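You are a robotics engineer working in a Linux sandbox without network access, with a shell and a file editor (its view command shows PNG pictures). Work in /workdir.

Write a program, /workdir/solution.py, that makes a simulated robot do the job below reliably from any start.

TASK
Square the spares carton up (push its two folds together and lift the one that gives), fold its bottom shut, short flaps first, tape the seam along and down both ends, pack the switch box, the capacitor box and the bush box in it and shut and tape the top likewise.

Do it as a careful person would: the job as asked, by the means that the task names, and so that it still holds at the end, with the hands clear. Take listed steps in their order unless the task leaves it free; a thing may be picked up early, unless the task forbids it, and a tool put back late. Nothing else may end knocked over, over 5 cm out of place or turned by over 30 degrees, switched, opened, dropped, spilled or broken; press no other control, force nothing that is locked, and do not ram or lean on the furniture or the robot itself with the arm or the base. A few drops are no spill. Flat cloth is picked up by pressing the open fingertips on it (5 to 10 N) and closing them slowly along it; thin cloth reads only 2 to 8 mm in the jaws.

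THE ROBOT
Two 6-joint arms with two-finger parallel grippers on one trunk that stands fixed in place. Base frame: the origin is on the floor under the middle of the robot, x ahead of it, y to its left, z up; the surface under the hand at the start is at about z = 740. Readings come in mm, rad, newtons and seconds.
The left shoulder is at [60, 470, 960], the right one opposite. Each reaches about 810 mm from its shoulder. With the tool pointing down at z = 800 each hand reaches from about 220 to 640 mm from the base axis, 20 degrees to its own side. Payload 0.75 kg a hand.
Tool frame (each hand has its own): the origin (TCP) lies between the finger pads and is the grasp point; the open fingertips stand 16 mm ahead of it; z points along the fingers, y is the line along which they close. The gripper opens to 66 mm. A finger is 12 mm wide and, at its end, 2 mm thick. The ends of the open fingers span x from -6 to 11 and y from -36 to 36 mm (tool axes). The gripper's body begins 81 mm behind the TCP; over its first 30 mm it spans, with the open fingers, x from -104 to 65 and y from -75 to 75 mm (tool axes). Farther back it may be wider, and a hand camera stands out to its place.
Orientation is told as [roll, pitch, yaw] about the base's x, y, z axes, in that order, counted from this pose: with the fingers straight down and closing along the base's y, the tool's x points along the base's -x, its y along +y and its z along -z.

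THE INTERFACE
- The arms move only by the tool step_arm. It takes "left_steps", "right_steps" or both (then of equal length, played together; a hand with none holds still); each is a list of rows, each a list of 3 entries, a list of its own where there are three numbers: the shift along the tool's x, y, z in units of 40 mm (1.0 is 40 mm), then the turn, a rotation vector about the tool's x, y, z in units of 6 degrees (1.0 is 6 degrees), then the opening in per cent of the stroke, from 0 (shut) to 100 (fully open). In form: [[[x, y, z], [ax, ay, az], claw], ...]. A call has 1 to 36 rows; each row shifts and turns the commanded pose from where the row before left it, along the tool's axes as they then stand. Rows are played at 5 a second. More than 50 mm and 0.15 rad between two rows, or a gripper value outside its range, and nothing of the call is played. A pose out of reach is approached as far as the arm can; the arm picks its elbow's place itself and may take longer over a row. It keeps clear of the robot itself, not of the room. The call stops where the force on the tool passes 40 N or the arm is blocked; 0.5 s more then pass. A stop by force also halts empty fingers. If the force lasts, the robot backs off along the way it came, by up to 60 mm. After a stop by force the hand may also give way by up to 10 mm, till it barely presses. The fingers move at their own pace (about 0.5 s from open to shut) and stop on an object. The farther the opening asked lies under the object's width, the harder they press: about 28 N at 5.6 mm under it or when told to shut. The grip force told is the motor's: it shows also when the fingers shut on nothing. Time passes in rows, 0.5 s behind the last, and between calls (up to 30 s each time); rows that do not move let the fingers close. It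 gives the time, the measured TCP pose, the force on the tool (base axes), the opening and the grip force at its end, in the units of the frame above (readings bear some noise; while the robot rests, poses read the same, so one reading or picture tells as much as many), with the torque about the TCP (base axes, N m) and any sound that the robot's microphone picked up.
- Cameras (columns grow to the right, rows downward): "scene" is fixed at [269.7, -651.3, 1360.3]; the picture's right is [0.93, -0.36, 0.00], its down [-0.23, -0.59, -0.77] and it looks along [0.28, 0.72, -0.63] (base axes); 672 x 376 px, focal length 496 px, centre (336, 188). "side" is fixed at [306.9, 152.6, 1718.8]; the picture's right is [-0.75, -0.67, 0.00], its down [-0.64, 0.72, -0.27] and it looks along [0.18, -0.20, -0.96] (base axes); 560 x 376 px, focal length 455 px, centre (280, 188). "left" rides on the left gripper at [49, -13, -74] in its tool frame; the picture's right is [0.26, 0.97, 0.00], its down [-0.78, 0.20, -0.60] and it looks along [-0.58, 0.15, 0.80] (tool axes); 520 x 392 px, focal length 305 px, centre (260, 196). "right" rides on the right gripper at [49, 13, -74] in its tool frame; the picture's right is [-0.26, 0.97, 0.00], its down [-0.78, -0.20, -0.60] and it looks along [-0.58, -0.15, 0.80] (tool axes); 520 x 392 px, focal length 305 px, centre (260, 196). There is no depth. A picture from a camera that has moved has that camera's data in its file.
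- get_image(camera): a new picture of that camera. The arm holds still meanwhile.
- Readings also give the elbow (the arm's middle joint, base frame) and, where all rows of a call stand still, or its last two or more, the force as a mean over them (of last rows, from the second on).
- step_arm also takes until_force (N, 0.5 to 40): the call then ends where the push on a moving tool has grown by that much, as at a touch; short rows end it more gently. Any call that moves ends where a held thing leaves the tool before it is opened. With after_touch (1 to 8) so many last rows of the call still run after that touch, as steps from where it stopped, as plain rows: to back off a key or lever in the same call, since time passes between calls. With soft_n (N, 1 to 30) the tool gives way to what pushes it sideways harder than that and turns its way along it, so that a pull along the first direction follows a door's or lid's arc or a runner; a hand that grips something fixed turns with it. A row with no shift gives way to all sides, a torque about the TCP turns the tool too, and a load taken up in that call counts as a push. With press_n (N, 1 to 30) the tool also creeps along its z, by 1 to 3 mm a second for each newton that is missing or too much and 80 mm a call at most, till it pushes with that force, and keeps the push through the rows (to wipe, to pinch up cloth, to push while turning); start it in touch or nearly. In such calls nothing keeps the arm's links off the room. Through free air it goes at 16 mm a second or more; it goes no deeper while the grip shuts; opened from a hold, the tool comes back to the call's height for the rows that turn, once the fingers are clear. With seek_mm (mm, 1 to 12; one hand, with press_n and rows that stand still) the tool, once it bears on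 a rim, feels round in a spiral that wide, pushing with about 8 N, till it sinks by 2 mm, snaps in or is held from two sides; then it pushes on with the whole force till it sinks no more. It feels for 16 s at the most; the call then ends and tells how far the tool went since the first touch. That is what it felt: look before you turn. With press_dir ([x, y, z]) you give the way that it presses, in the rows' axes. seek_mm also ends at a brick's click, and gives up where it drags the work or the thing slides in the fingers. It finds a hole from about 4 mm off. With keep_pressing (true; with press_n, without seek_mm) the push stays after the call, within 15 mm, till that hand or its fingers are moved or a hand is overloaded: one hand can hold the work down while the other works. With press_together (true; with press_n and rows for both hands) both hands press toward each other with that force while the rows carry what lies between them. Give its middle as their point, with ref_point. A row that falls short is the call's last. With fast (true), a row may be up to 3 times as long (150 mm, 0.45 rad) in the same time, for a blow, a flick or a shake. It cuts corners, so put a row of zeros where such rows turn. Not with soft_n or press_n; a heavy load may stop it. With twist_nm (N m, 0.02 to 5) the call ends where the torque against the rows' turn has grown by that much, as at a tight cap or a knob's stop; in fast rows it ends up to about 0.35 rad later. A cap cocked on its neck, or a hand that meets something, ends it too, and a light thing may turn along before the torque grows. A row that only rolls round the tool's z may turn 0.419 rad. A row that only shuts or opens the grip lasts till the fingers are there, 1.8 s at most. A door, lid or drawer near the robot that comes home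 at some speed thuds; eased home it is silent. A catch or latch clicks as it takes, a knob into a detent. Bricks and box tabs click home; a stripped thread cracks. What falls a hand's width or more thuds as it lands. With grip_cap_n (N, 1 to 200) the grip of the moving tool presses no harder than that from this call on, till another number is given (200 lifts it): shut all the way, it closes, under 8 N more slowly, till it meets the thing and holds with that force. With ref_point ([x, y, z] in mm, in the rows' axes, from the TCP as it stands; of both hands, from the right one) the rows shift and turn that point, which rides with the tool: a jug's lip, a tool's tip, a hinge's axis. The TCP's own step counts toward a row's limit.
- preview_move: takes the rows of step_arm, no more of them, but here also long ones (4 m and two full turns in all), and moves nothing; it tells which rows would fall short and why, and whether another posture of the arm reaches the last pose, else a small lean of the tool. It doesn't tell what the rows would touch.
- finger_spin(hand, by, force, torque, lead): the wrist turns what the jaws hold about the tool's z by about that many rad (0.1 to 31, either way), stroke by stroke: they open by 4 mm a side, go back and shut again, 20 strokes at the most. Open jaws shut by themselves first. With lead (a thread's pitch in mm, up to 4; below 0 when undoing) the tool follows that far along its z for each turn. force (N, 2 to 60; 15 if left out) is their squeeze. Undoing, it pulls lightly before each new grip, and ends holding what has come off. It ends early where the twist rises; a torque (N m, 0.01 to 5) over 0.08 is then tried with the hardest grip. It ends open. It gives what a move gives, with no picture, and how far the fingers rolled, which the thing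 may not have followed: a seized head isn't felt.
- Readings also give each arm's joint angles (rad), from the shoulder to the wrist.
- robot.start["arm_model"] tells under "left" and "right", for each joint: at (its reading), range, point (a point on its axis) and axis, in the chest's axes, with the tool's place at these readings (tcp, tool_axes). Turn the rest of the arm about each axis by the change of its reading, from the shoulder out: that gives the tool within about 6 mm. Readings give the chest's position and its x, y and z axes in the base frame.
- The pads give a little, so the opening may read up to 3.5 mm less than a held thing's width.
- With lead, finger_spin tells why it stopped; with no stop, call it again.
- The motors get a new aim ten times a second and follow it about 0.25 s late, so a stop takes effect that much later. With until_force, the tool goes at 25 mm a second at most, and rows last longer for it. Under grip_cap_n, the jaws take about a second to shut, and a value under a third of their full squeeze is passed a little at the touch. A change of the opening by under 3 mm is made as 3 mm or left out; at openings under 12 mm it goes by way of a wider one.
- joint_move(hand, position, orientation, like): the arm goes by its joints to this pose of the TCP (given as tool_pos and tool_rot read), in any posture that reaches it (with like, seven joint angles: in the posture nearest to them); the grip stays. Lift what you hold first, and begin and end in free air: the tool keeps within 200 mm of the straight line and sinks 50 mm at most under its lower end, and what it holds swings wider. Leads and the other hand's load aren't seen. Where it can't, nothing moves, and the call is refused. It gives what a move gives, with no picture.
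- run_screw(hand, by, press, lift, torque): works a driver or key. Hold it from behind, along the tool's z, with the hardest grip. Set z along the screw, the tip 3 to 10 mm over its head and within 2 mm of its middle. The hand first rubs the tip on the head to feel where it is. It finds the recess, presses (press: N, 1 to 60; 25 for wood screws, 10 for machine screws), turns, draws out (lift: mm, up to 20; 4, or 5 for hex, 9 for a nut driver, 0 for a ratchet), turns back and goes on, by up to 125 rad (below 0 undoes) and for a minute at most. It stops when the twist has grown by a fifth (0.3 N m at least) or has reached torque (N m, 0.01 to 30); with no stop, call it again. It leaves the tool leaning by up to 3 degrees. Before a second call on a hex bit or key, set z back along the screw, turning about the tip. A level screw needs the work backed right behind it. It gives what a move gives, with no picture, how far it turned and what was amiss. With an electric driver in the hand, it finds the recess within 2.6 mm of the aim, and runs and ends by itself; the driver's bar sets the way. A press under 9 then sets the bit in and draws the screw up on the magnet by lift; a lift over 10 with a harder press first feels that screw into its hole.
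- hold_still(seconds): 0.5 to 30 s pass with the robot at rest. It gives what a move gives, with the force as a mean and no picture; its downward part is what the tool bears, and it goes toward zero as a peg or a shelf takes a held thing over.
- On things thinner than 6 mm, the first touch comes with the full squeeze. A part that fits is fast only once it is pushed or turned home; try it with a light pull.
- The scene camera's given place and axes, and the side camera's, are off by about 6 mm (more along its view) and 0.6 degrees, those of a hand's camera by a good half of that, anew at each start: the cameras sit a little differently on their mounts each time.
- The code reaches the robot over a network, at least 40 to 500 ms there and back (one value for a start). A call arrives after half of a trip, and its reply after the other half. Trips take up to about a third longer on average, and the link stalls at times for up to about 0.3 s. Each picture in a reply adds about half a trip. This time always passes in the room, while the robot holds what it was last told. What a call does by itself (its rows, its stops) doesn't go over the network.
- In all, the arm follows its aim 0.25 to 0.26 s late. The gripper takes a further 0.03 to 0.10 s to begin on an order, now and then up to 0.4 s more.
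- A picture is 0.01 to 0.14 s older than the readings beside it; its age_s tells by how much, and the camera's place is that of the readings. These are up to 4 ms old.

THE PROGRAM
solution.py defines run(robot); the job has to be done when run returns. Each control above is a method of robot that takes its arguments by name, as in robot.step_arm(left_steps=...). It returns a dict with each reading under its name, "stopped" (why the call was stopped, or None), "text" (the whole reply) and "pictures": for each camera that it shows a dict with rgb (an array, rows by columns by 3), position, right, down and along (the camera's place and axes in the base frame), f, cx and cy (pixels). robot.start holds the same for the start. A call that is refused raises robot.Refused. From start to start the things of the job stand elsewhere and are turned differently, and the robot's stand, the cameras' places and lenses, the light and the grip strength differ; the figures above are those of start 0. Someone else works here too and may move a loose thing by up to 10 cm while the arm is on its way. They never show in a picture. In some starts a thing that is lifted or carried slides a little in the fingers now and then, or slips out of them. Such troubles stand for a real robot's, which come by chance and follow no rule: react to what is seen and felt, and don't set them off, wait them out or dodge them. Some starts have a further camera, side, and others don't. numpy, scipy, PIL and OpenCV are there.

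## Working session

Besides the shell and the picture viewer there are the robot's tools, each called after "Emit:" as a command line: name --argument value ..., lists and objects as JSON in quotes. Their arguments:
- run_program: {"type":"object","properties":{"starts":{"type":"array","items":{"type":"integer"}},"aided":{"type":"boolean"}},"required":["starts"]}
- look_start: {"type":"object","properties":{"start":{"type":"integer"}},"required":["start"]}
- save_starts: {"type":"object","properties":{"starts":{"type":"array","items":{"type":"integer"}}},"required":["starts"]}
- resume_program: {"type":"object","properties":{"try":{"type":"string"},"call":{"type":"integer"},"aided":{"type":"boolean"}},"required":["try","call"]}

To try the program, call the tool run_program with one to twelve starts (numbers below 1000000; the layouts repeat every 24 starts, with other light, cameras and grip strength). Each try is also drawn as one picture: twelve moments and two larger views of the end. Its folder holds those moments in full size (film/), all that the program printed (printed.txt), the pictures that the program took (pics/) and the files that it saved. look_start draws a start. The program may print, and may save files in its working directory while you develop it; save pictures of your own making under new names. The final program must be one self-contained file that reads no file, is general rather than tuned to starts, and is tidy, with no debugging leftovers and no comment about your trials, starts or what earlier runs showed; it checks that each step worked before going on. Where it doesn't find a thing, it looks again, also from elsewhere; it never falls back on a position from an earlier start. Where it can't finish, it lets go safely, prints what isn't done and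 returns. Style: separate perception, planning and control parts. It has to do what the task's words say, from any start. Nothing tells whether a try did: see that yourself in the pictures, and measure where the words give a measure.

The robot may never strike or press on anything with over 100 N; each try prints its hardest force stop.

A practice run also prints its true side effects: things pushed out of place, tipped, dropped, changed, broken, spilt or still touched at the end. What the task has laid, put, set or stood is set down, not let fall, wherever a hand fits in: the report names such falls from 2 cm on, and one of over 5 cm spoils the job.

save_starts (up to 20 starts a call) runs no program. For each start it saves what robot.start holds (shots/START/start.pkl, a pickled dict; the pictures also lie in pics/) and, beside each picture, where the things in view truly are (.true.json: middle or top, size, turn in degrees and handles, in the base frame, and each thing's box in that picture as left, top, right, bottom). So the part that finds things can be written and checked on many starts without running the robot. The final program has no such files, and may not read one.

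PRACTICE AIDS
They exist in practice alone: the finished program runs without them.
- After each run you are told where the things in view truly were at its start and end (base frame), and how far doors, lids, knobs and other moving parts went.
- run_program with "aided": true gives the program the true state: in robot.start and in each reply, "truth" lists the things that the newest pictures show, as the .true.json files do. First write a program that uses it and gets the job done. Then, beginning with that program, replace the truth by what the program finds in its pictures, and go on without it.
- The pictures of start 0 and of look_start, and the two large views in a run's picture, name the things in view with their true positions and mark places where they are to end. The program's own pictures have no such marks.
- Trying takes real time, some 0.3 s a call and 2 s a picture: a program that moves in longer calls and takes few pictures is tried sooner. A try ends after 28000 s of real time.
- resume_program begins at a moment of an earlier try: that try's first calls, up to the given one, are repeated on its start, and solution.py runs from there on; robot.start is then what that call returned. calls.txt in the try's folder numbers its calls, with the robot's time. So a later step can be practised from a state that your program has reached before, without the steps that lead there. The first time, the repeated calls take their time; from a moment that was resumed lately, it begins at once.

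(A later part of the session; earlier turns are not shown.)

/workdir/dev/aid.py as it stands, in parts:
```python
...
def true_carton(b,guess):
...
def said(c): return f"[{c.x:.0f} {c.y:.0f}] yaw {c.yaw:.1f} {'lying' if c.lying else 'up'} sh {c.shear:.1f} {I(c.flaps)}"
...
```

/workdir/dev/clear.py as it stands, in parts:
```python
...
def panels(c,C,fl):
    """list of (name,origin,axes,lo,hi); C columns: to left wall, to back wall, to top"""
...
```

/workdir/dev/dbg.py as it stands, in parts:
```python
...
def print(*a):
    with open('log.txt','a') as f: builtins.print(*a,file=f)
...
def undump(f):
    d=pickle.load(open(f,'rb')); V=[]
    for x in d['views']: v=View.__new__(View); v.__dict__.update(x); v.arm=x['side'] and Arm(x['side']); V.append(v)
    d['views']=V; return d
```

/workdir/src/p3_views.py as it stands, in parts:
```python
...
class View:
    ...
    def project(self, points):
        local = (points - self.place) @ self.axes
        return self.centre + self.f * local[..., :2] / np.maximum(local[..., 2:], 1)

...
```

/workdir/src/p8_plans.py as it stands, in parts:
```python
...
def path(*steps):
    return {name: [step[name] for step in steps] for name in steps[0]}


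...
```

```bash
cd /workdir; cat dev/aid.py dev/dbg.py; cat tools/d.sh; cat solution.py
```

```text
"""the job with the truth in place of perception"""
from dbg import *
import dbg
def true_carton(b,guess):
    b.pic('side'); 
    if len([k for k in b.fresh if 'flap' in k or 'wall' in k])<9: F=set(b.fresh); b.pic('scene'); b.fresh|=F
    T=b.truth; c,C=box(b); lying=abs(C[2,2])<0.7; closed=guess.closed if guess else False
    w=[180-T[k]['now'] if k=='back wall' else T[k]['now'] for k in ('left wall','right wall','back wall') if k in b.fresh]
    shear=w[0] if w else 90
    end='top' if (C[2,2]>0 if not lying else C[0,2]<0) else 'bottom'
    yaw=wrap(T['spares carton']['yaw']+90-20,180)+20 if 'spares carton' in b.fresh else np.degrees(np.arctan2(-C[0,0],C[1,0]))
    if lying:
        if end=='top' and C[2,1]<0: pass
        if abs(shear-90)>6: c=vec(*T['spares carton']['centre'])
        return Carton(c[0],c[1],yaw,True,end=='top',shear)
    u=vec(-sin(yaw),cos(yaw),0); v=np.cross(u,Z); fl=[]
    for d in (u,-u,v,-v):
        i=np.argmax([C[:,0]@d,-C[:,0]@d,C[:,1]@d,-C[:,1]@d]); fl.append(T[f"{('left','right','back','front')[i]} {end} flap"]['now'])
    return Carton(c[0],c[1],yaw,False,end=='top',shear if C[:,1]@v*(C[:,0]@u)>0 else 180-shear,fl)
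def true_box(b,kind):
    t=b.truth[kind.name]; return Box(kind,vec(*t['centre'])+kind.size[2]/2*Z,t['yaw'])
def lying_gun(b):
    t=b.truth['red tape gun']; G=turn(Z,t['yaw']); o=np.array(t['centre'])+G@vec(141,-50.5,0); o[2]=769; return Gun(o,G)
def said(c): return f"[{c.x:.0f} {c.y:.0f}] yaw {c.yaw:.1f} {'lying' if c.lying else 'up'} sh {c.shear:.1f} {I(c.flaps)}"
STATE=('flat','carton','gun','held','boxes')
class Aided(Job):
    def __init__(s,robot,run=None,n=0):
        b,s.eyes=begin(robot,run,n); s.control=s.b=b; b.job=s; b.obstacles=s.obstacles; s.move,s.swing=b.move,b.swing
        s.flat=s.carton=s.gun=s.held=None; s.boxes={}
        if 'job' in b.keep: s.__dict__.update(b.keep['job']); s.hold(s.held)
        else:
            for c in ('scene','left','right','side'): b.pic(c)
            s.gun=lying_gun(b); s.boxes={k:true_box(b,k) for k in BOXES}; s.flat=b.keep.get('found') or true_flat(b)
    def views(s,label,hands=('left','right')):
        if DRY: return
        V=[]; F=set()
        for c in (*s.eyes.fixed,*hands): V.append(s.eyes.view(c)); F|=s.b.fresh
        s.b.fresh=F; dump(s.b,label,V); return V
    def look(s,label,expect):
        s.carton=expect; s.swing({n:s.eyes.viewpoint(h,expect.centre) for n,h in s.b.hands.items()}); s.views(label)
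        if not DRY: s.carton=true_carton(s.b,expect)
        print('SEE',label,said(s.carton)); s.b.save()
    def span(s):
        d=(372 if np.linalg.norm(s.b.right.push)<21.5 else 350) if DRY else Job.span(s); print('span',round(d)); return d
    def confirm_flat(s):
        V=s.views('cflat')
        if not DRY: s.flat=FlatCarton.find(V); print('FLAT',s.flat.middle,round(s.flat.yaw,1),round(s.flat.likeness,2))
    def confirm_carton(s): s.views('c'+sys._getframe(1).f_code.co_name)
    def confirm_gun(s):
        s.views('cgun',('right',))
        if not DRY and 'red tape gun' in s.b.fresh: s.gun=lying_gun(s.b)
    def confirm_box(s,kind):
        s.views('cbox',('left',))
        if not DRY: s.boxes[kind]=true_box(s.b,kind)
    def real_gun(s):
        h=s.b.right; x=true_gun(s.b,h.R@s.held.frame); return x and Gun(*x)
    def confirm_grip(s):
        s.views('grip')
        if not DRY and (g:=s.real_gun()): old=s.held; s.hold(g.pried(0*Z,-1).within(s.b.right.p,s.b.right.R)); print('   GRIP',I(s.held.origin-gun_in_hand(42).origin),I(np.degrees(rotvec(gun_in_hand(42).frame.T@s.held.frame))))
    def rolled(s):
        if DRY: return
        s.b.pic('side')
        if 'red tape gun' not in s.b.fresh: s.b.pic('right')
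        c=s.carton; h=s.b.right; m=s.held.moved(h.p,h.R).pried(h.push); A=np.array([c.u,c.v,Z]); g=s.real_gun()
        print('     roller',I(A@(m.origin-c.top)),'lean',round(np.degrees(np.arctan2(-m.frame[:,0]@c.u,-m.frame[2,0]))),*(['true',I(A@(g.origin-c.top)),I(np.degrees(rotvec(m.frame.T@g.frame)))] if g else []))
    def steps(s):
        def drag(): s.drag_flat(); s.flat=FlatCarton(*FLAT_PLACE[:2],0); s.confirm_flat()
        def opening(): s.open_flat(); s.look('opened',Carton(*OPENING_PLACE[:2],0,True,False,42))
        def crease(): s.crease_walls(); s.look('lying',s.carton.but(shear=91))
        def stand(): s.stand_up(); s.look('standing',Carton(*FOLDING_POSE,False,s.carton.closed))
        def shorts(): s.fold_shorts(); s.look('shorts',s.carton.but(flaps=(82,82,*s.carton.flaps[2:])))
        def longs(): s.fold_longs(); s.look('longs',s.carton.but(flaps=(87,87,50,50)))
        def slider(pose):
            def slide(): s.slide(pose); s.look('slid',s.carton.but(x=pose[0],y=pose[1],yaw=pose[2]))
            return slide
        def take(): s.take_gun(); s.confirm_grip()
        def tape(): s.lay_tape()
        def back(): s.return_gun(); s.look('taped',s.carton)
        def lay(): s.lay_down(); s.look('laid',Carton(*LYING_PLACE[:2],0,True,True))
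        def spread(): s.spread(True); s.carton=s.carton.but(flaps=(0,0,-54,-54)); s.spread(False); s.look('spread',s.carton.but(flaps=(-54,)*4))
        def pack():
            for k in BOXES: s.pack(k); s.views('packed',('left',)); print('BOX',k.name,*([I(np.array([s.carton.u,s.carton.v,Z])@(s.b.truth[k.name]['centre']-s.carton.place))] if not DRY else []))
            s.look('full',s.carton)
        shut=[shorts,longs,slider(TAPING_POSE),take,tape,back]
        return [drag,opening,crease,stand,*shut,slider(TIPPING_POSE),lay,stand,spread,pack,*shut]
    def go(s,first=0,last=99):
        def all():
            for i,f in enumerate(s.steps()):
                if first<=i<=last: print('STEP',i,f.__name__,'from call',s.b.n); f()
        wrapped(all)
"""development wrapper: loads src/p*.py, logs, keeps the truth and the state for resuming"""
import glob,os,pickle,builtins,time,sys,re,traceback
for _f in sorted(glob.glob('/workdir/src/p*.py')): exec(compile(open(_f).read(),_f,'exec'),globals())
np.set_printoptions(precision=1,suppress=True,linewidth=220)
DRY=os.getcwd().startswith('/tmp/dry')
def print(*a):
    with open('log.txt','a') as f: builtins.print(*a,file=f)
def I(v): return '['+' '.join(str(int(round(x))) for x in v)+']'
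def load(run,n):
    while not os.path.exists(f:=f'/workdir/runs/{run}/st/{n}.pkl'): n-=1
    d=pickle.load(open(f,'rb'))
    while 'left_tool_pos' not in d['r']:
        n-=1
        if os.path.exists(f:=f'/workdir/runs/{run}/st/{n}.pkl'): d['r']={**pickle.load(open(f,'rb'))['r'],**d['r']}
    return d
_Control=Control
class Control(_Control):
    def __init__(s,robot,run=None,n=0):
        s.truth={}; s.n=n; s.fresh=set(); s.quiet=False; s.keep={}
        if run:
            d=load(run,n); s.truth=d['truth']; s.robot=robot; s.cameras=['scene','side','left','right']; s.keep=d.get('keep',{})
            s.hands={h:Hand(h,sg,d['r']) for h,sg in SIDES}; s.left,s.right=s.hands['left'],s.hands['right']; s.r=d['r']
            for h,hand in s.hands.items():
                if 'hands' in d: hand.__dict__.update(d['hands'][h]); hand.arm.offsets=d['hands'][h].get('offsets',np.zeros(6)); hand.load=hand.load or Load()
                else: hand.aim=d['cmd'][h]; hand.gap=d['claw'][h]*0.66
            s.note(d['r'])
        else:
            super().__init__(robot); s.note(robot.start)
        s.obstacles=s.blocks
    def blocks(s):
        B=[block_between((245,-900,700),(1000,900,740)),block_between((-400,-900,700),(160,900,835)),block_between((615,-250,700),(900,160,1005)),block_between((320,190,700),(610,370,780))]
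        K=s.keep
        if 'home' in K and not K.get('held'): o,G=K['home']; B.append(Block(o+G@vec(-141,50.5,0),G,vec(154,63,29)))
        x=K.get('fake') or box(s)
        if x and not K.get('flat'):
            import clear; fl={n:t['now'] for n,t in s.truth.items() if 'flap' in n}; fl.update(K.get('flaps',{}))
            for n,o,A,lo,hi in clear.panels(*x,fl): B.append(Block(o+A@(vec(*lo)+hi)/2,A,(vec(*hi)-lo)/2))
        return B
    def note(s,r):
        if 'left_tool_pos' in r: s.r={k:v for k,v in r.items() if k!='pictures'}
        if r.get('truth') is not None:
            s.fresh=set()
            for t in r['truth']:
                k=t['name'].replace('spares carton ',''); t=dict(t); s.truth[k]=t; s.fresh.add(k)
                if 'gauge' in s.keep:
                    A,d,a=s.keep['gauge']
                    for f in ('centre','pivot','top'):
                        if f in t: t[f]=A@t[f]+d
                    if 'handles' in t: t['handles']=[A@x+d for x in t['handles']]
                    if 'yaw' in t: t['yaw']+=a
        s.save()
    def save(s):
        os.makedirs('st',exist_ok=True)
        if hasattr(s,'job'): s.keep['job']={k:getattr(s.job,k) for k in ('flat','carton','gun','held','boxes')}
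        pickle.dump(dict(truth=s.truth,r=s.r,keep=s.keep,hands={h:{k:v for k,v in x.__dict__.items() if k!='arm'}|{'offsets':x.arm.offsets} for h,x in s.hands.items()}),open(f'st/{s.n}.pkl','wb'))
    def call(s,control,**k):
        r=super().call(control,**k); s.n+=1; s.note(r)
        if m:=re.search(r'[^\n]*(out of reach|fell short|falls short)[^\n]*',r.get('text','')): print('   SHORT',m.group(0))
        if r.get('stopped'): print('   STOPPED',r['stopped'])
        if m:=re.search(r'[^\n]*(sound|heard)[^\n]*',r.get('text','')): print('   SOUND',m.group(0))
        return r
    def move(s,paths,*a,**k):
        s.wanted={h:g[-1] for h,g in as_paths(paths).items()}; return super().move(paths,*a,**k)
    def swing(s,paths,*a,**k):
        s.wanted={h:g[0] for h,g in as_paths(paths).items()}; s.swinging=True
        try: super().swing(paths,*a,**k)
        finally: s.swinging=False
    def play(s,plan,rest,**k):
        for h,st in plan.items():
            arm=s.hands[h].arm; p,R=arm.pose(st[-1][0]); w=s.wanted[h]; room=min(arm.room(x[0]) for x in (st[-1:] if getattr(s,'swinging',0) else st))
            if np.linalg.norm(p-w.p)>2 or angle_between(R,w.R)>2.5 or room<0.09: print('   UNREACH',s.n+1,h,I(w.p),I(p-w.p),round(angle_between(R,w.R),1),'room',round(room,2),st[-1][0])
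        try: super().play(plan,rest,**k)
        finally: s.save(); s.show(plan)
    def show(s,hs=()):
        t=f"#{s.n} {s.r['t']:.0f}s"
        for h in hs:
            x=s.hands[h]; t+=f" |{h[0]} {I(x.p)} e{I(x.p-s.wanted[h].p)} F{I(x.force)}"+(f" o{x.opening:.0f}" if x.gap<1.5<x.opening else '')
        T=s.truth; f=lambda e:' '.join(f"{T[k]['now']:.0f}" if (k:=f'{w} {e} flap') in s.fresh else '-' for w in ('front','back','left','right'))
        w=[180-T[k]['now'] if k=='back wall' else T[k]['now'] for k in ('left wall','right wall','back wall') if k in s.fresh]
        b=box(s)
        if b: c,C=b; t+=f" || {I(c)} y{np.degrees(np.arctan2(-C[0,0],C[1,0])):.0f} w{I(C[:,2]*100)}"
        print(t,f"a{w[0] if w else -1:.0f} B[{f('bottom')}] T[{f('top')}]")
    def pic(s,*cams):
        for c in cams: p=s.picture(c)
        return p
def box(b):
    """centre of the wall box and its axes: to the left wall, to the back wall, to the top"""
    T=b.truth; pts={'spares carton':(0,-76.5,0)}
    for e,s in (('top',1),('bottom',-1)):
        pts[f'front {e} flap']=(0,-76.5,48*s); pts[f'back {e} flap']=(0,76.5,48*s); pts[f'left {e} flap']=(111.5,0,44*s); pts[f'right {e} flap']=(-111.5,0,44*s)
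    pts.update({'left wall':(111.5,0,0),'right wall':(-111.5,0,0),'back wall':(0,76.5,0)})
    ks=[k for k in pts if k in b.fresh]
    if len(ks)<3: return None
    P=np.array([pts[k] for k in ks],float); Q=np.array([T[k]['pivot' if 'flap' in k else 'centre'] for k in ks])
    if np.linalg.matrix_rank(P-P.mean(0),1)<2: return None
    R=Rotation.align_vectors(Q-Q.mean(0),P-P.mean(0))[0].as_matrix()
    return Q.mean(0)-R@P.mean(0),R
def true_gun(b,G0):
    if 'red tape gun' not in b.fresh: return None
    t=b.truth['red tape gun']; c=np.array(t['centre']); d=np.array(t['handles'][0])-c
    def f(v):
        G=from_rotvec(v)@G0
        return np.r_[G@vec(-93,-17,0.3)-d,1.5*(np.degrees(np.arccos(np.clip(G[2,2],-1,1)))-t['tilt'])*(t['tilt']>5),3*v]
    G=from_rotvec(least_squares(f,np.zeros(3)+1e-3).x)@G0
    return c+G@vec(141,-50.5,0),G

class Cal:
    def __init__(s,E): s.E=E
    def errors(s,n): return s.E[n]
def true_flat(b):
    t=b.truth['spares carton']; c=vec(*t['centre'])+turn(Z,t['yaw'])@vec(75,0,0); return FlatCarton(c[0],c[1],t['yaw']+90)
def wrapped(f):
    try: f()
    except Exception as e: print('FAILED',''.join(traceback.format_exception(e)[-6:]))
def begin(robot,run=None,n=0):
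    b=Control(robot,run,n)
    if run:
        e=Eyes(b,b.keep['fixed']); e.calibration=Cal(b.keep['cal'])
        if DRY: e.view=lambda c:b.picture(c)
        return b,e
    b.keep['flat']=True; b.keep['check']=False; b.keep['fixed']={k:dict(position=v['position']) for k,v in robot.start['pictures'].items()}; e=Eyes(b,b.keep['fixed'])
    if DRY:
        e.view=lambda c:b.picture(c)
        for j in e.SURVEY: b.swing({n:Goal(*h.arm.pose(vec(*j)),66) for n,h in b.hands.items()},rest=3); b.pic('left','right')
        e.look_at(vec(430,-40,740)); return b,e
    t0=time.time(); V,miss=e.survey(); f=FlatCarton.find(V); b.pic('side'); t=true_flat(b); a=f.yaw-t.yaw; A=turn(Z,a)
    b.keep['cal']={n:e.calibration.errors(n) for n in e.calibration.slices}; b.keep['gauge']=(A,f.middle-A@t.middle,a); b.keep['found']=f; b.pic('side')
    print('CAL miss',round(miss,2),'pairs',len(e.calibration.pairs),'like',round(f.likeness,2),'gauge',f.middle-t.middle,round(a,1),'single',[(v.camera,I((g:=FlatCarton.find([v])).middle[:2]-f.middle[:2]),round(g.likeness,2)) for v in V[-4:]])
    for n,x in b.keep['cal'].items(): print('   ',n,I(x*np.r_[1,1,1,[1000]*9][:len(x)]))
    dump(b,'survey',V); return b,e
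def dump(b,label,V):
    if DRY: return
    os.makedirs('obs',exist_ok=True)
    pickle.dump(dict(views=[{k:x for k,x in v.__dict__.items() if k not in('arm','robot')}|{'side':v.arm and -v.arm.sense} for v in V],truth={k:b.truth[k] for k in b.fresh},alltruth=b.truth,keep=b.keep,hands={n:(h.p,h.R,h.opening) for n,h in b.hands.items()}),open(f'obs/{b.n:03d}_{label}.pkl','wb'))
def undump(f):
    d=pickle.load(open(f,'rb')); V=[]
    for x in d['views']: v=View.__new__(View); v.__dict__.update(x); v.arm=x['side'] and Arm(x['side']); V.append(v)
    d['views']=V; return d
#!/bin/bash
timeout 400 python3 /workdir/tools/dry.py $1 $2 2>&1 | sed 's/#[0-9]* //g' | grep . | grep -v "${X:-table:[89]$}" | tail -${N:-14} | cut -c1-200
import sys; sys.path.insert(0,'/workdir/dev')
from aid import *
def run(robot):
    Aided(robot,'069_start9',165).go(8,20)
```

```bash
cd /workdir
ls runs/067_start{0,6,9,14}/obs runs/069_start9/obs runs/070_start9/obs runs/065_start*/obs | tr '\n' ' '; cat tools/montage.py; cat tools/dry.py
```

```text
runs/065_start0/obs: 028_survey.pkl 038_cflat.pkl 047_cflat.pkl 053_cflat.pkl 068_opened.pkl 074_ccrease_walls.pkl 086_lying.pkl 094_cstand_up.pkl 105_standing.pkl 111_cfold_shorts.pkl 121_shorts.pkl 127_cfold_longs.pkl 142_longs.pkl 151_cslide.pkl  runs/065_start14/obs: 028_survey.pkl 038_cflat.pkl 047_cflat.pkl 053_cflat.pkl  runs/065_start6/obs: 028_survey.pkl 038_cflat.pkl 047_cflat.pkl 053_cflat.pkl 069_opened.pkl 075_ccrease_walls.pkl 087_lying.pkl 095_cstand_up.pkl 106_standing.pkl 112_cfold_shorts.pkl 122_shorts.pkl 128_cfold_longs.pkl 142_longs.pkl 148_cslide.pkl 157_slid.pkl 162_cgun.pkl  runs/065_start9/obs: 028_survey.pkl 038_cflat.pkl 047_cflat.pkl 053_cflat.pkl  runs/067_start0/obs: 028_survey.pkl 038_cflat.pkl 046_cflat.pkl 051_cflat.pkl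 064_opened.pkl 070_ccrease_walls.pkl 082_lying.pkl 089_cstand_up.pkl 100_standing.pkl 106_cfold_shorts.pkl 116_shorts.pkl 122_cfold_longs.pkl 137_longs.pkl 143_cslide.pkl 152_slid.pkl 157_cgun.pkl 166_grip.pkl 171_clay_tape.pkl 179_grip.pkl 217_taped.pkl 223_cslide.pkl 232_slid.pkl 238_clay_down.pkl 249_laid.pkl 256_cstand_up.pkl 267_standing.pkl 273_cspread.pkl 282_cspread.pkl 291_spread.pkl 297_cbox.pkl 307_packed.pkl 312_cbox.pkl 322_packed.pkl 327_cbox.pkl 337_packed.pkl 342_full.pkl 348_cfold_shorts.pkl 358_shorts.pkl 364_cfold_longs.pkl 377_longs.pkl 383_cslide.pkl 394_slid.pkl 399_cgun.pkl 408_grip.pkl 413_clay_tape.pkl 424_grip.pkl  runs/067_start14/obs: 028_survey.pkl 038_cflat.pkl 046_cflat.pkl 051_cflat.pkl 064_opened.pkl 070_ccrease_walls.pkl 082_lying.pkl 089_cstand_up.pkl 100_standing.pkl 106_cfold_shorts.pkl 116_shorts.pkl 122_cfold_longs.pkl 137_longs.pkl 143_cslide.pkl 152_slid.pkl 157_cgun.pkl  runs/067_start6/obs: 028_survey.pkl 038_cflat.pkl 046_cflat.pkl 051_cflat.pkl 064_opened.pkl 070_ccrease_walls.pkl 082_lying.pkl  runs/067_start9/obs: 028_survey.pkl 038_cflat.pkl 046_cflat.pkl 051_cflat.pkl 064_opened.pkl 070_ccrease_walls.pkl 082_lying.pkl 089_cstand_up.pkl 100_standing.pkl 106_cfold_shorts.pkl 116_shorts.pkl 122_cfold_longs.pkl 136_longs.pkl 142_cslide.pkl 151_slid.pkl 156_cgun.pkl 165_grip.pkl 170_clay_tape.pkl 178_grip.pkl 216_taped.pkl  runs/069_start9/obs: 156_cgun.pkl 165_grip.pkl 170_clay_tape.pkl 178_grip.pkl 218_taped.pkl  runs/070_start9/obs: 170_clay_tape.pkl 178_grip.pkl 220_taped.pkl 226_cslide.pkl 235_slid.pkl 241_clay_down.pkl 252_laid.pkl 259_cstand_up.pkl 270_standing.pkl 276_cspread.pkl 285_cspread.pkl 294_spread.pkl 300_cbox.pkl 309_packed.pkl 314_cbox.pkl 323_packed.pkl 328_cbox.pkl 337_packed.pkl 342_full.pkl 348_cfold_shorts.pkl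 358_shorts.pkl 364_cfold_longs.pkl 378_longs.pkl 384_cslide.pkl 393_slid.pkl 398_cgun.pkl 407_grip.pkl 412_clay_tape.pkl 420_grip.pkl 462_taped.pkl import sys
from PIL import Image, ImageDraw
def montage(files,out,cols=2,scale=1.0,labels=None):
    ims=[Image.open(f).convert('RGB') for f in files]
    ims=[i.resize((int(i.width*scale),int(i.height*scale)),Image.LANCZOS) for i in ims]
    w=max(i.width for i in ims);h=max(i.height for i in ims)
    rows=(len(ims)+cols-1)//cols
    M=Image.new('RGB',(w*cols,h*rows))
    for k,i in enumerate(ims):
        d=ImageDraw.Draw(i); t=labels[k] if labels else files[k][-30:]
        d.rectangle([0,0,6*len(t)+4,12],fill=(0,0,0)); d.text((2,0),t,fill=(255,255,0))
        M.paste(i,((k%cols)*w,(k//cols)*h))
    M.save(out)
if __name__=='__main__':
    montage(sys.argv[4:],sys.argv[1],int(sys.argv[2]),float(sys.argv[3]))
"""dry run of solution.py with a perfect fake robot: dry.py run call"""
import sys,os,re,builtins
os.makedirs('/tmp/dry',exist_ok=True); os.chdir('/tmp/dry'); open('log.txt','w').close()
sys.path[:0]=['/workdir/dev','/workdir']
from dbg import *
class Fake:
    Refused=ValueError
    def __init__(s):
        if sys.argv[1].isdigit():
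            import json
            s.start=pickle.load(open(f'/workdir/shots/{sys.argv[1]}/start.pkl','rb')); T={}
            for f in glob.glob(f'/workdir/shots/{sys.argv[1]}/pics/*.true.json'): T.update({t['name']:t for t in json.load(open(f))['things']})
            s.start['truth']=list(T.values()); c=Control(s)
        else: c=Control(None,sys.argv[1],int(sys.argv[2])); s.start=c.r
        s.r=dict(c.r); s.r['truth']=list(c.truth.values()); s.aim={h:x.aim for h,x in c.hands.items()}; s.q={h:x.read_joints for h,x in c.hands.items()}; s.arm={h:x.arm for h,x in c.hands.items()}
    def get_image(s,camera): return dict(pictures={camera:None},truth=s.r['truth'])
    def hold_still(s,seconds): s.r=dict(s.r,t=s.r['t']+seconds); return s.r
    def step_arm(s,**k):
        r=dict(s.r,text='',stopped=None)
        for h in ('left','right'):
            if h+'_steps' not in k: continue
            p,R=s.aim[h]; q=s.q[h]; arm=s.arm[h]; n=len(k[h+'_steps'])
            for t,w,c in k[h+'_steps']:
                p=p+R@np.array(t)*40; R=R@from_rotvec(np.radians(np.array(w)*6)); q1=min(arm.postures(p,R),key=lambda x:np.abs(x-q).sum())
                if np.abs(q1-q).max()>0.5 and abs(q1[4])>0.05: print('   JUMP',h,q,q1)
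                q=q1
            s.aim[h]=(p,R); s.q[h]=q; q=q+arm.give(q,[(dbg.CURRENT.hands[h].load.weight*Z,dbg.CURRENT.hands[h].load.centre)]); p,R=arm.pose(q)
            r[h+'_tool_pos']=p; r[h+'_tool_rot']=Rotation.from_matrix(R@np.diag([-1.,1,-1])).as_euler('xyz'); r[h+'_joint angles']=np.insert(q,2,0); r[h+'_opening']=c*0.66
        r['t']+=0.2*n+0.8; s.r=r; return r
import clear,dbg
_play=dbg.Control.play
def play(b,plan,rest,**k):
    dbg.CURRENT=b
    W={}; J=b.job if hasattr(b,'job') else None
    if J and J.held: W['held']=J.held
    elif J and J.gun: W['gun']=(J.gun.origin,J.gun.frame)
    fn=[f.function for f in __import__('inspect').stack()]
    if J and J.carton and (getattr(b,'swinging',0) or 'lay_tape' in fn or 'pack' in fn or 'take_gun' in fn or 'return_gun' in fn):
        W['carton']=[('%s%d'%P.name,B.centre,B.axes,-B.half,B.half) for P,B in zip(J.carton.panels(),J.carton.blocks())]
    if J: W['boxes']=[x.block() for x in J.boxes.values()]
    worst={}
    for i in range(len(next(iter(plan.values())))):
        st={}
        for h,x in b.hands.items():
            q,gap=(plan[h][i][:2] if h in plan else (x.q,x.gap)); p,R,pts,_=x.arm.chain(q); st[h]=(p,R,gap,pts[2],pts[3])
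        for n,d in clear.check(st,W).items():
            if d<(25 if re.match(r'l.*\|r\.',n) else 2 if 'finger' in n or 'gun' in n else 10) and d<worst.get(n,99): worst[n]=d
    if os.environ.get('TR')==str(b.n+1):
        for i in range(len(next(iter(plan.values())))): builtins.print(*[(h,I(b.hands[h].arm.pose(plan[h][i][0])[0]),plan[h][i][0]) for h in plan])
    if worst: print('Q',b.n+1,' '.join(f'{n}:{d:.0f}' for n,d in sorted(worst.items(),key=lambda x:x[1])[:5]))
    return _play(b,plan,rest,**k)
dbg.Control.play=play
import solution; f=Fake(); solution.run(f)
for l in open('log.txt'):
    if re.search('UNREACH|JUMP|^Q|^STEP|FAILED|^  File|Error|Mishap',l): builtins.print('\n'+l.rstrip()[:200])
    elif l[0]=='#': builtins.print(l.split()[0],end=' ')
builtins.print('took',round(f.r['t']-f.start['t']))
```

```bash
cd /workdir; cat > dev/pv.py <<'E'
"""perception viewer helpers"""
import sys; sys.path.insert(0,'/workdir/dev')
from aid import *
import builtins; print=builtins.print
class B_:
    def __init__(s,d): s.truth=d['alltruth']; s.fresh=set(d['truth'])
    def pic(s,*a): pass
def tcarton(d):
    g=d['keep']['job']['carton']
    try: return true_carton(B_(d),g)
    except Exception as e: return None
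def U(run,n):
    return undump(glob.glob(f'/workdir/runs/{run}/obs/{int(n):03d}_*')[0])
def draw(v,segs,scale=2,col=(0,255,255),im=None):
    if im is None: im=cv2.resize(v.rgb,None,fx=scale,fy=scale,interpolation=cv2.INTER_CUBIC)
    for a,b in segs:
        P=(v.project(np.linspace(a,b,2))+0.5)*scale-0.5
        cv2.line(im,*[tuple(np.round(np.clip(p,-9000,9000)*16).astype(int).tolist()) for p in P],col,1,cv2.LINE_AA,4)
    return im
def csegs(c):
    S=[]
    for _,o,a,b in c.panels(): S+=[(o,o+a),(o+a,o+a+b),(o+a+b,o+b),(o+b,o)]
    return S
def crop(im,v,pts,scale,size):
    c=v.project(pts).mean(0)*scale; M=np.array([[1,0,size[0]/2-c[0]],[0,1,size[1]/2-c[1]]]).round()
    return cv2.warpAffine(im,M,size)
def sheet(ims,cols,out):
    h=max(i.shape[0] for i in ims); w=max(i.shape[1] for i in ims); rows=-(-len(ims)//cols); M=np.zeros((h*rows,w*cols,3),np.uint8)
    for k,i in enumerate(ims): M[k//cols*h:k//cols*h+i.shape[0],k%cols*w:k%cols*w+i.shape[1]]=i
    cv2.imwrite(out,M[...,::-1])
def lab(im,t): cv2.putText(im,t,(3,14),0,0.45,(255,255,0),1,cv2.LINE_AA); return im
E
cat > /tmp/a.py <<'E'
import sys; sys.path.insert(0,'/workdir/dev')
from pv import *
ims=[]
for run,n in [('067_start9',64),('067_start9',82),('067_start9',100),('067_start9',116)]:
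    d=U(run,n); c=tcarton(d); print(n,said(c))
    for v in d['views']: ims.append(lab(crop(v.rgb.copy(),v,c.centre[None],1,(420,340)),f'{n} {v.camera}'))
sheet(ims,4,'/workdir/view/a.png')
E
python3 /tmp/a.py
```

```text
64 [441 -85] yaw 0.6 lying sh 33.8 [0 0 0 0]
82 [438 -96] yaw -0.4 lying sh 88.0 [0 0 0 0]
100 [364 -12] yaw 13.6 up sh 89.2 [-1 1 0 1]
116 [366 -11] yaw 14.6 up sh 88.8 [80 80 0 1]
```

View /workdir/view/a.png

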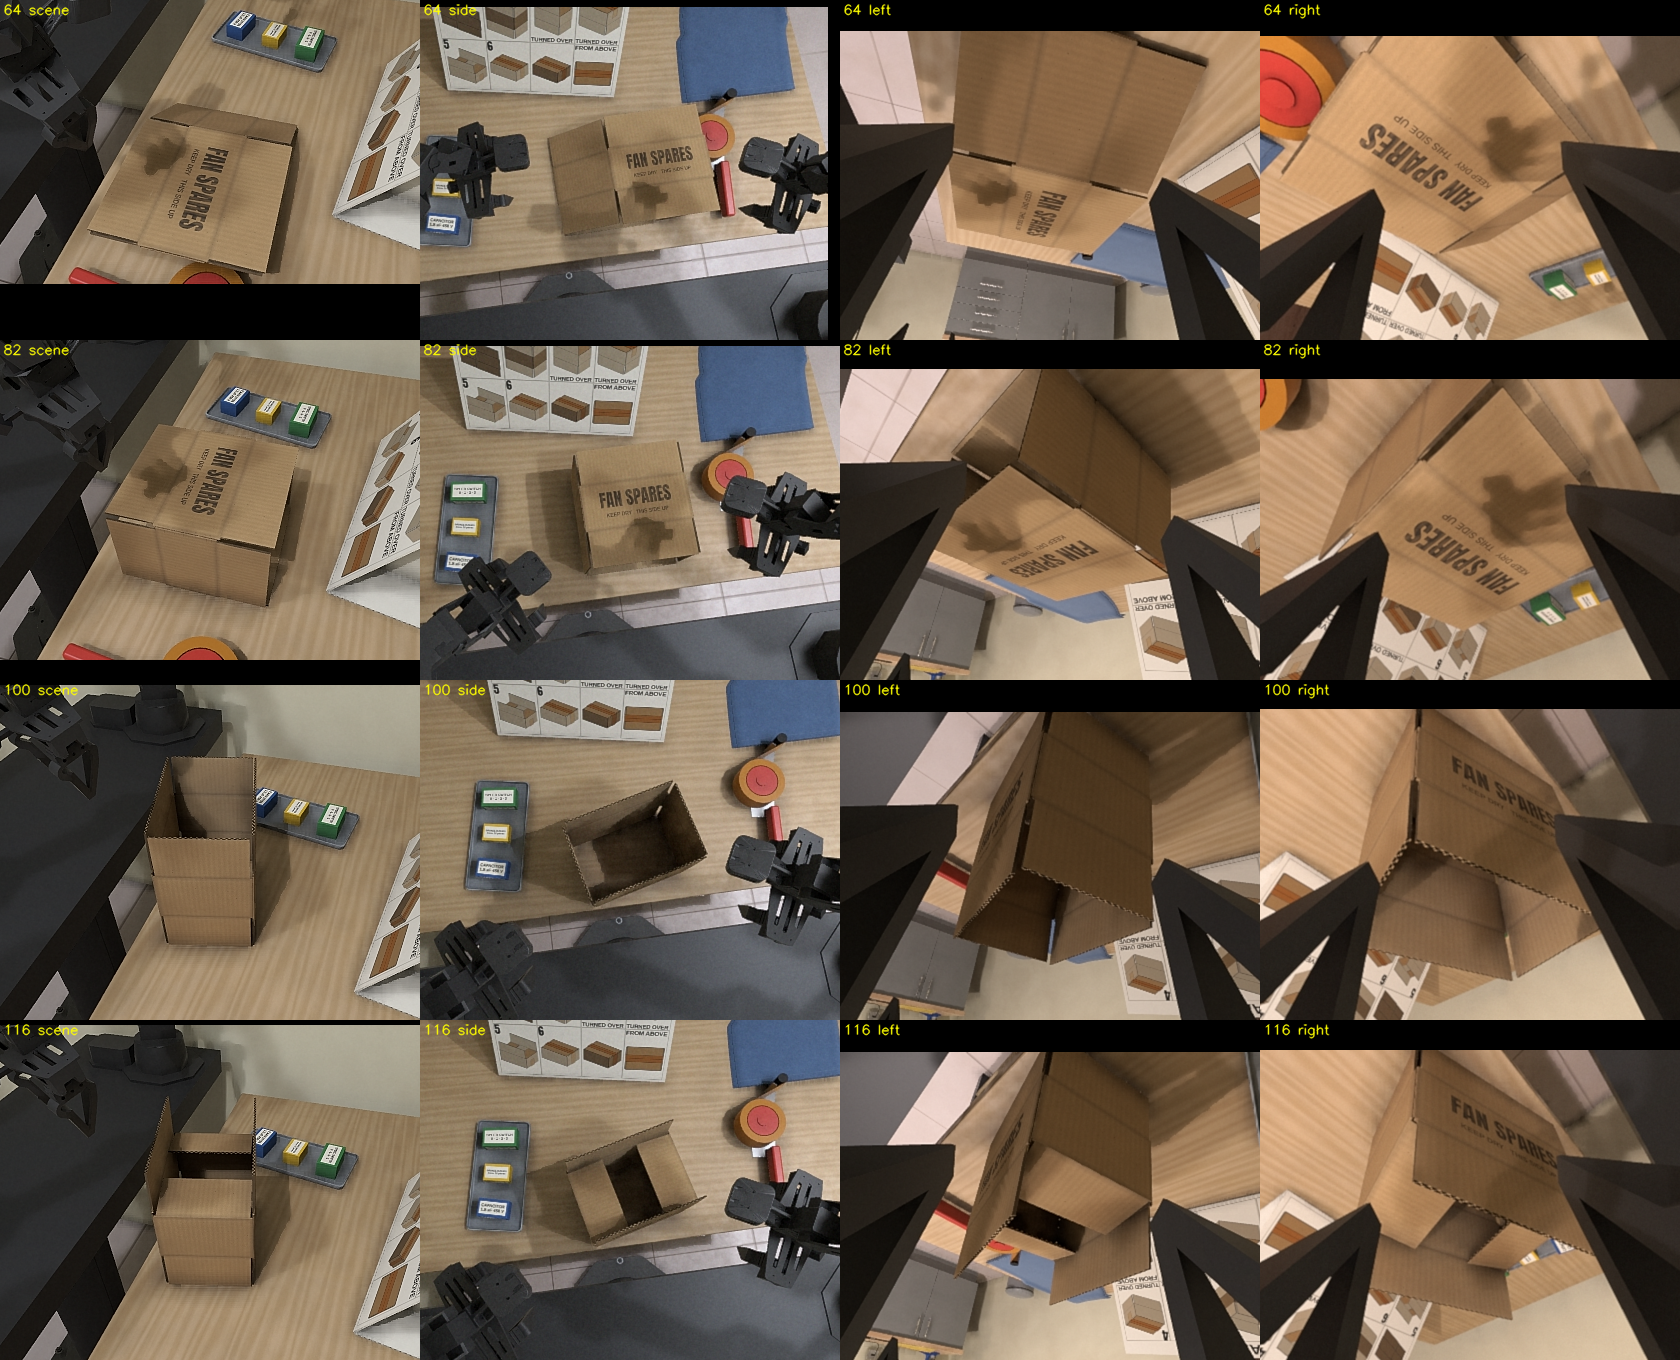

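```bash
cd /workdir; cat > /tmp/a.py <<'E'
import sys; sys.path.insert(0,'/workdir/dev')
from pv import *
ims=[]
for run,n in [('070_start9',398),('070_start9',407),('070_start9',420),('070_start9',462)]:
    d=U(run,n)
    for v in d['views']: ims.append(lab(cv2.resize(v.rgb,None,fx=0.8,fy=0.8,interpolation=cv2.INTER_AREA),f'{n} {v.camera}'))
    if len(d['views'])==3: ims.append(ims[-1]*0)
sheet(ims,4,'/workdir/view/a.png')
E
python3 /tmp/a.py
```

```text
(no output)
```

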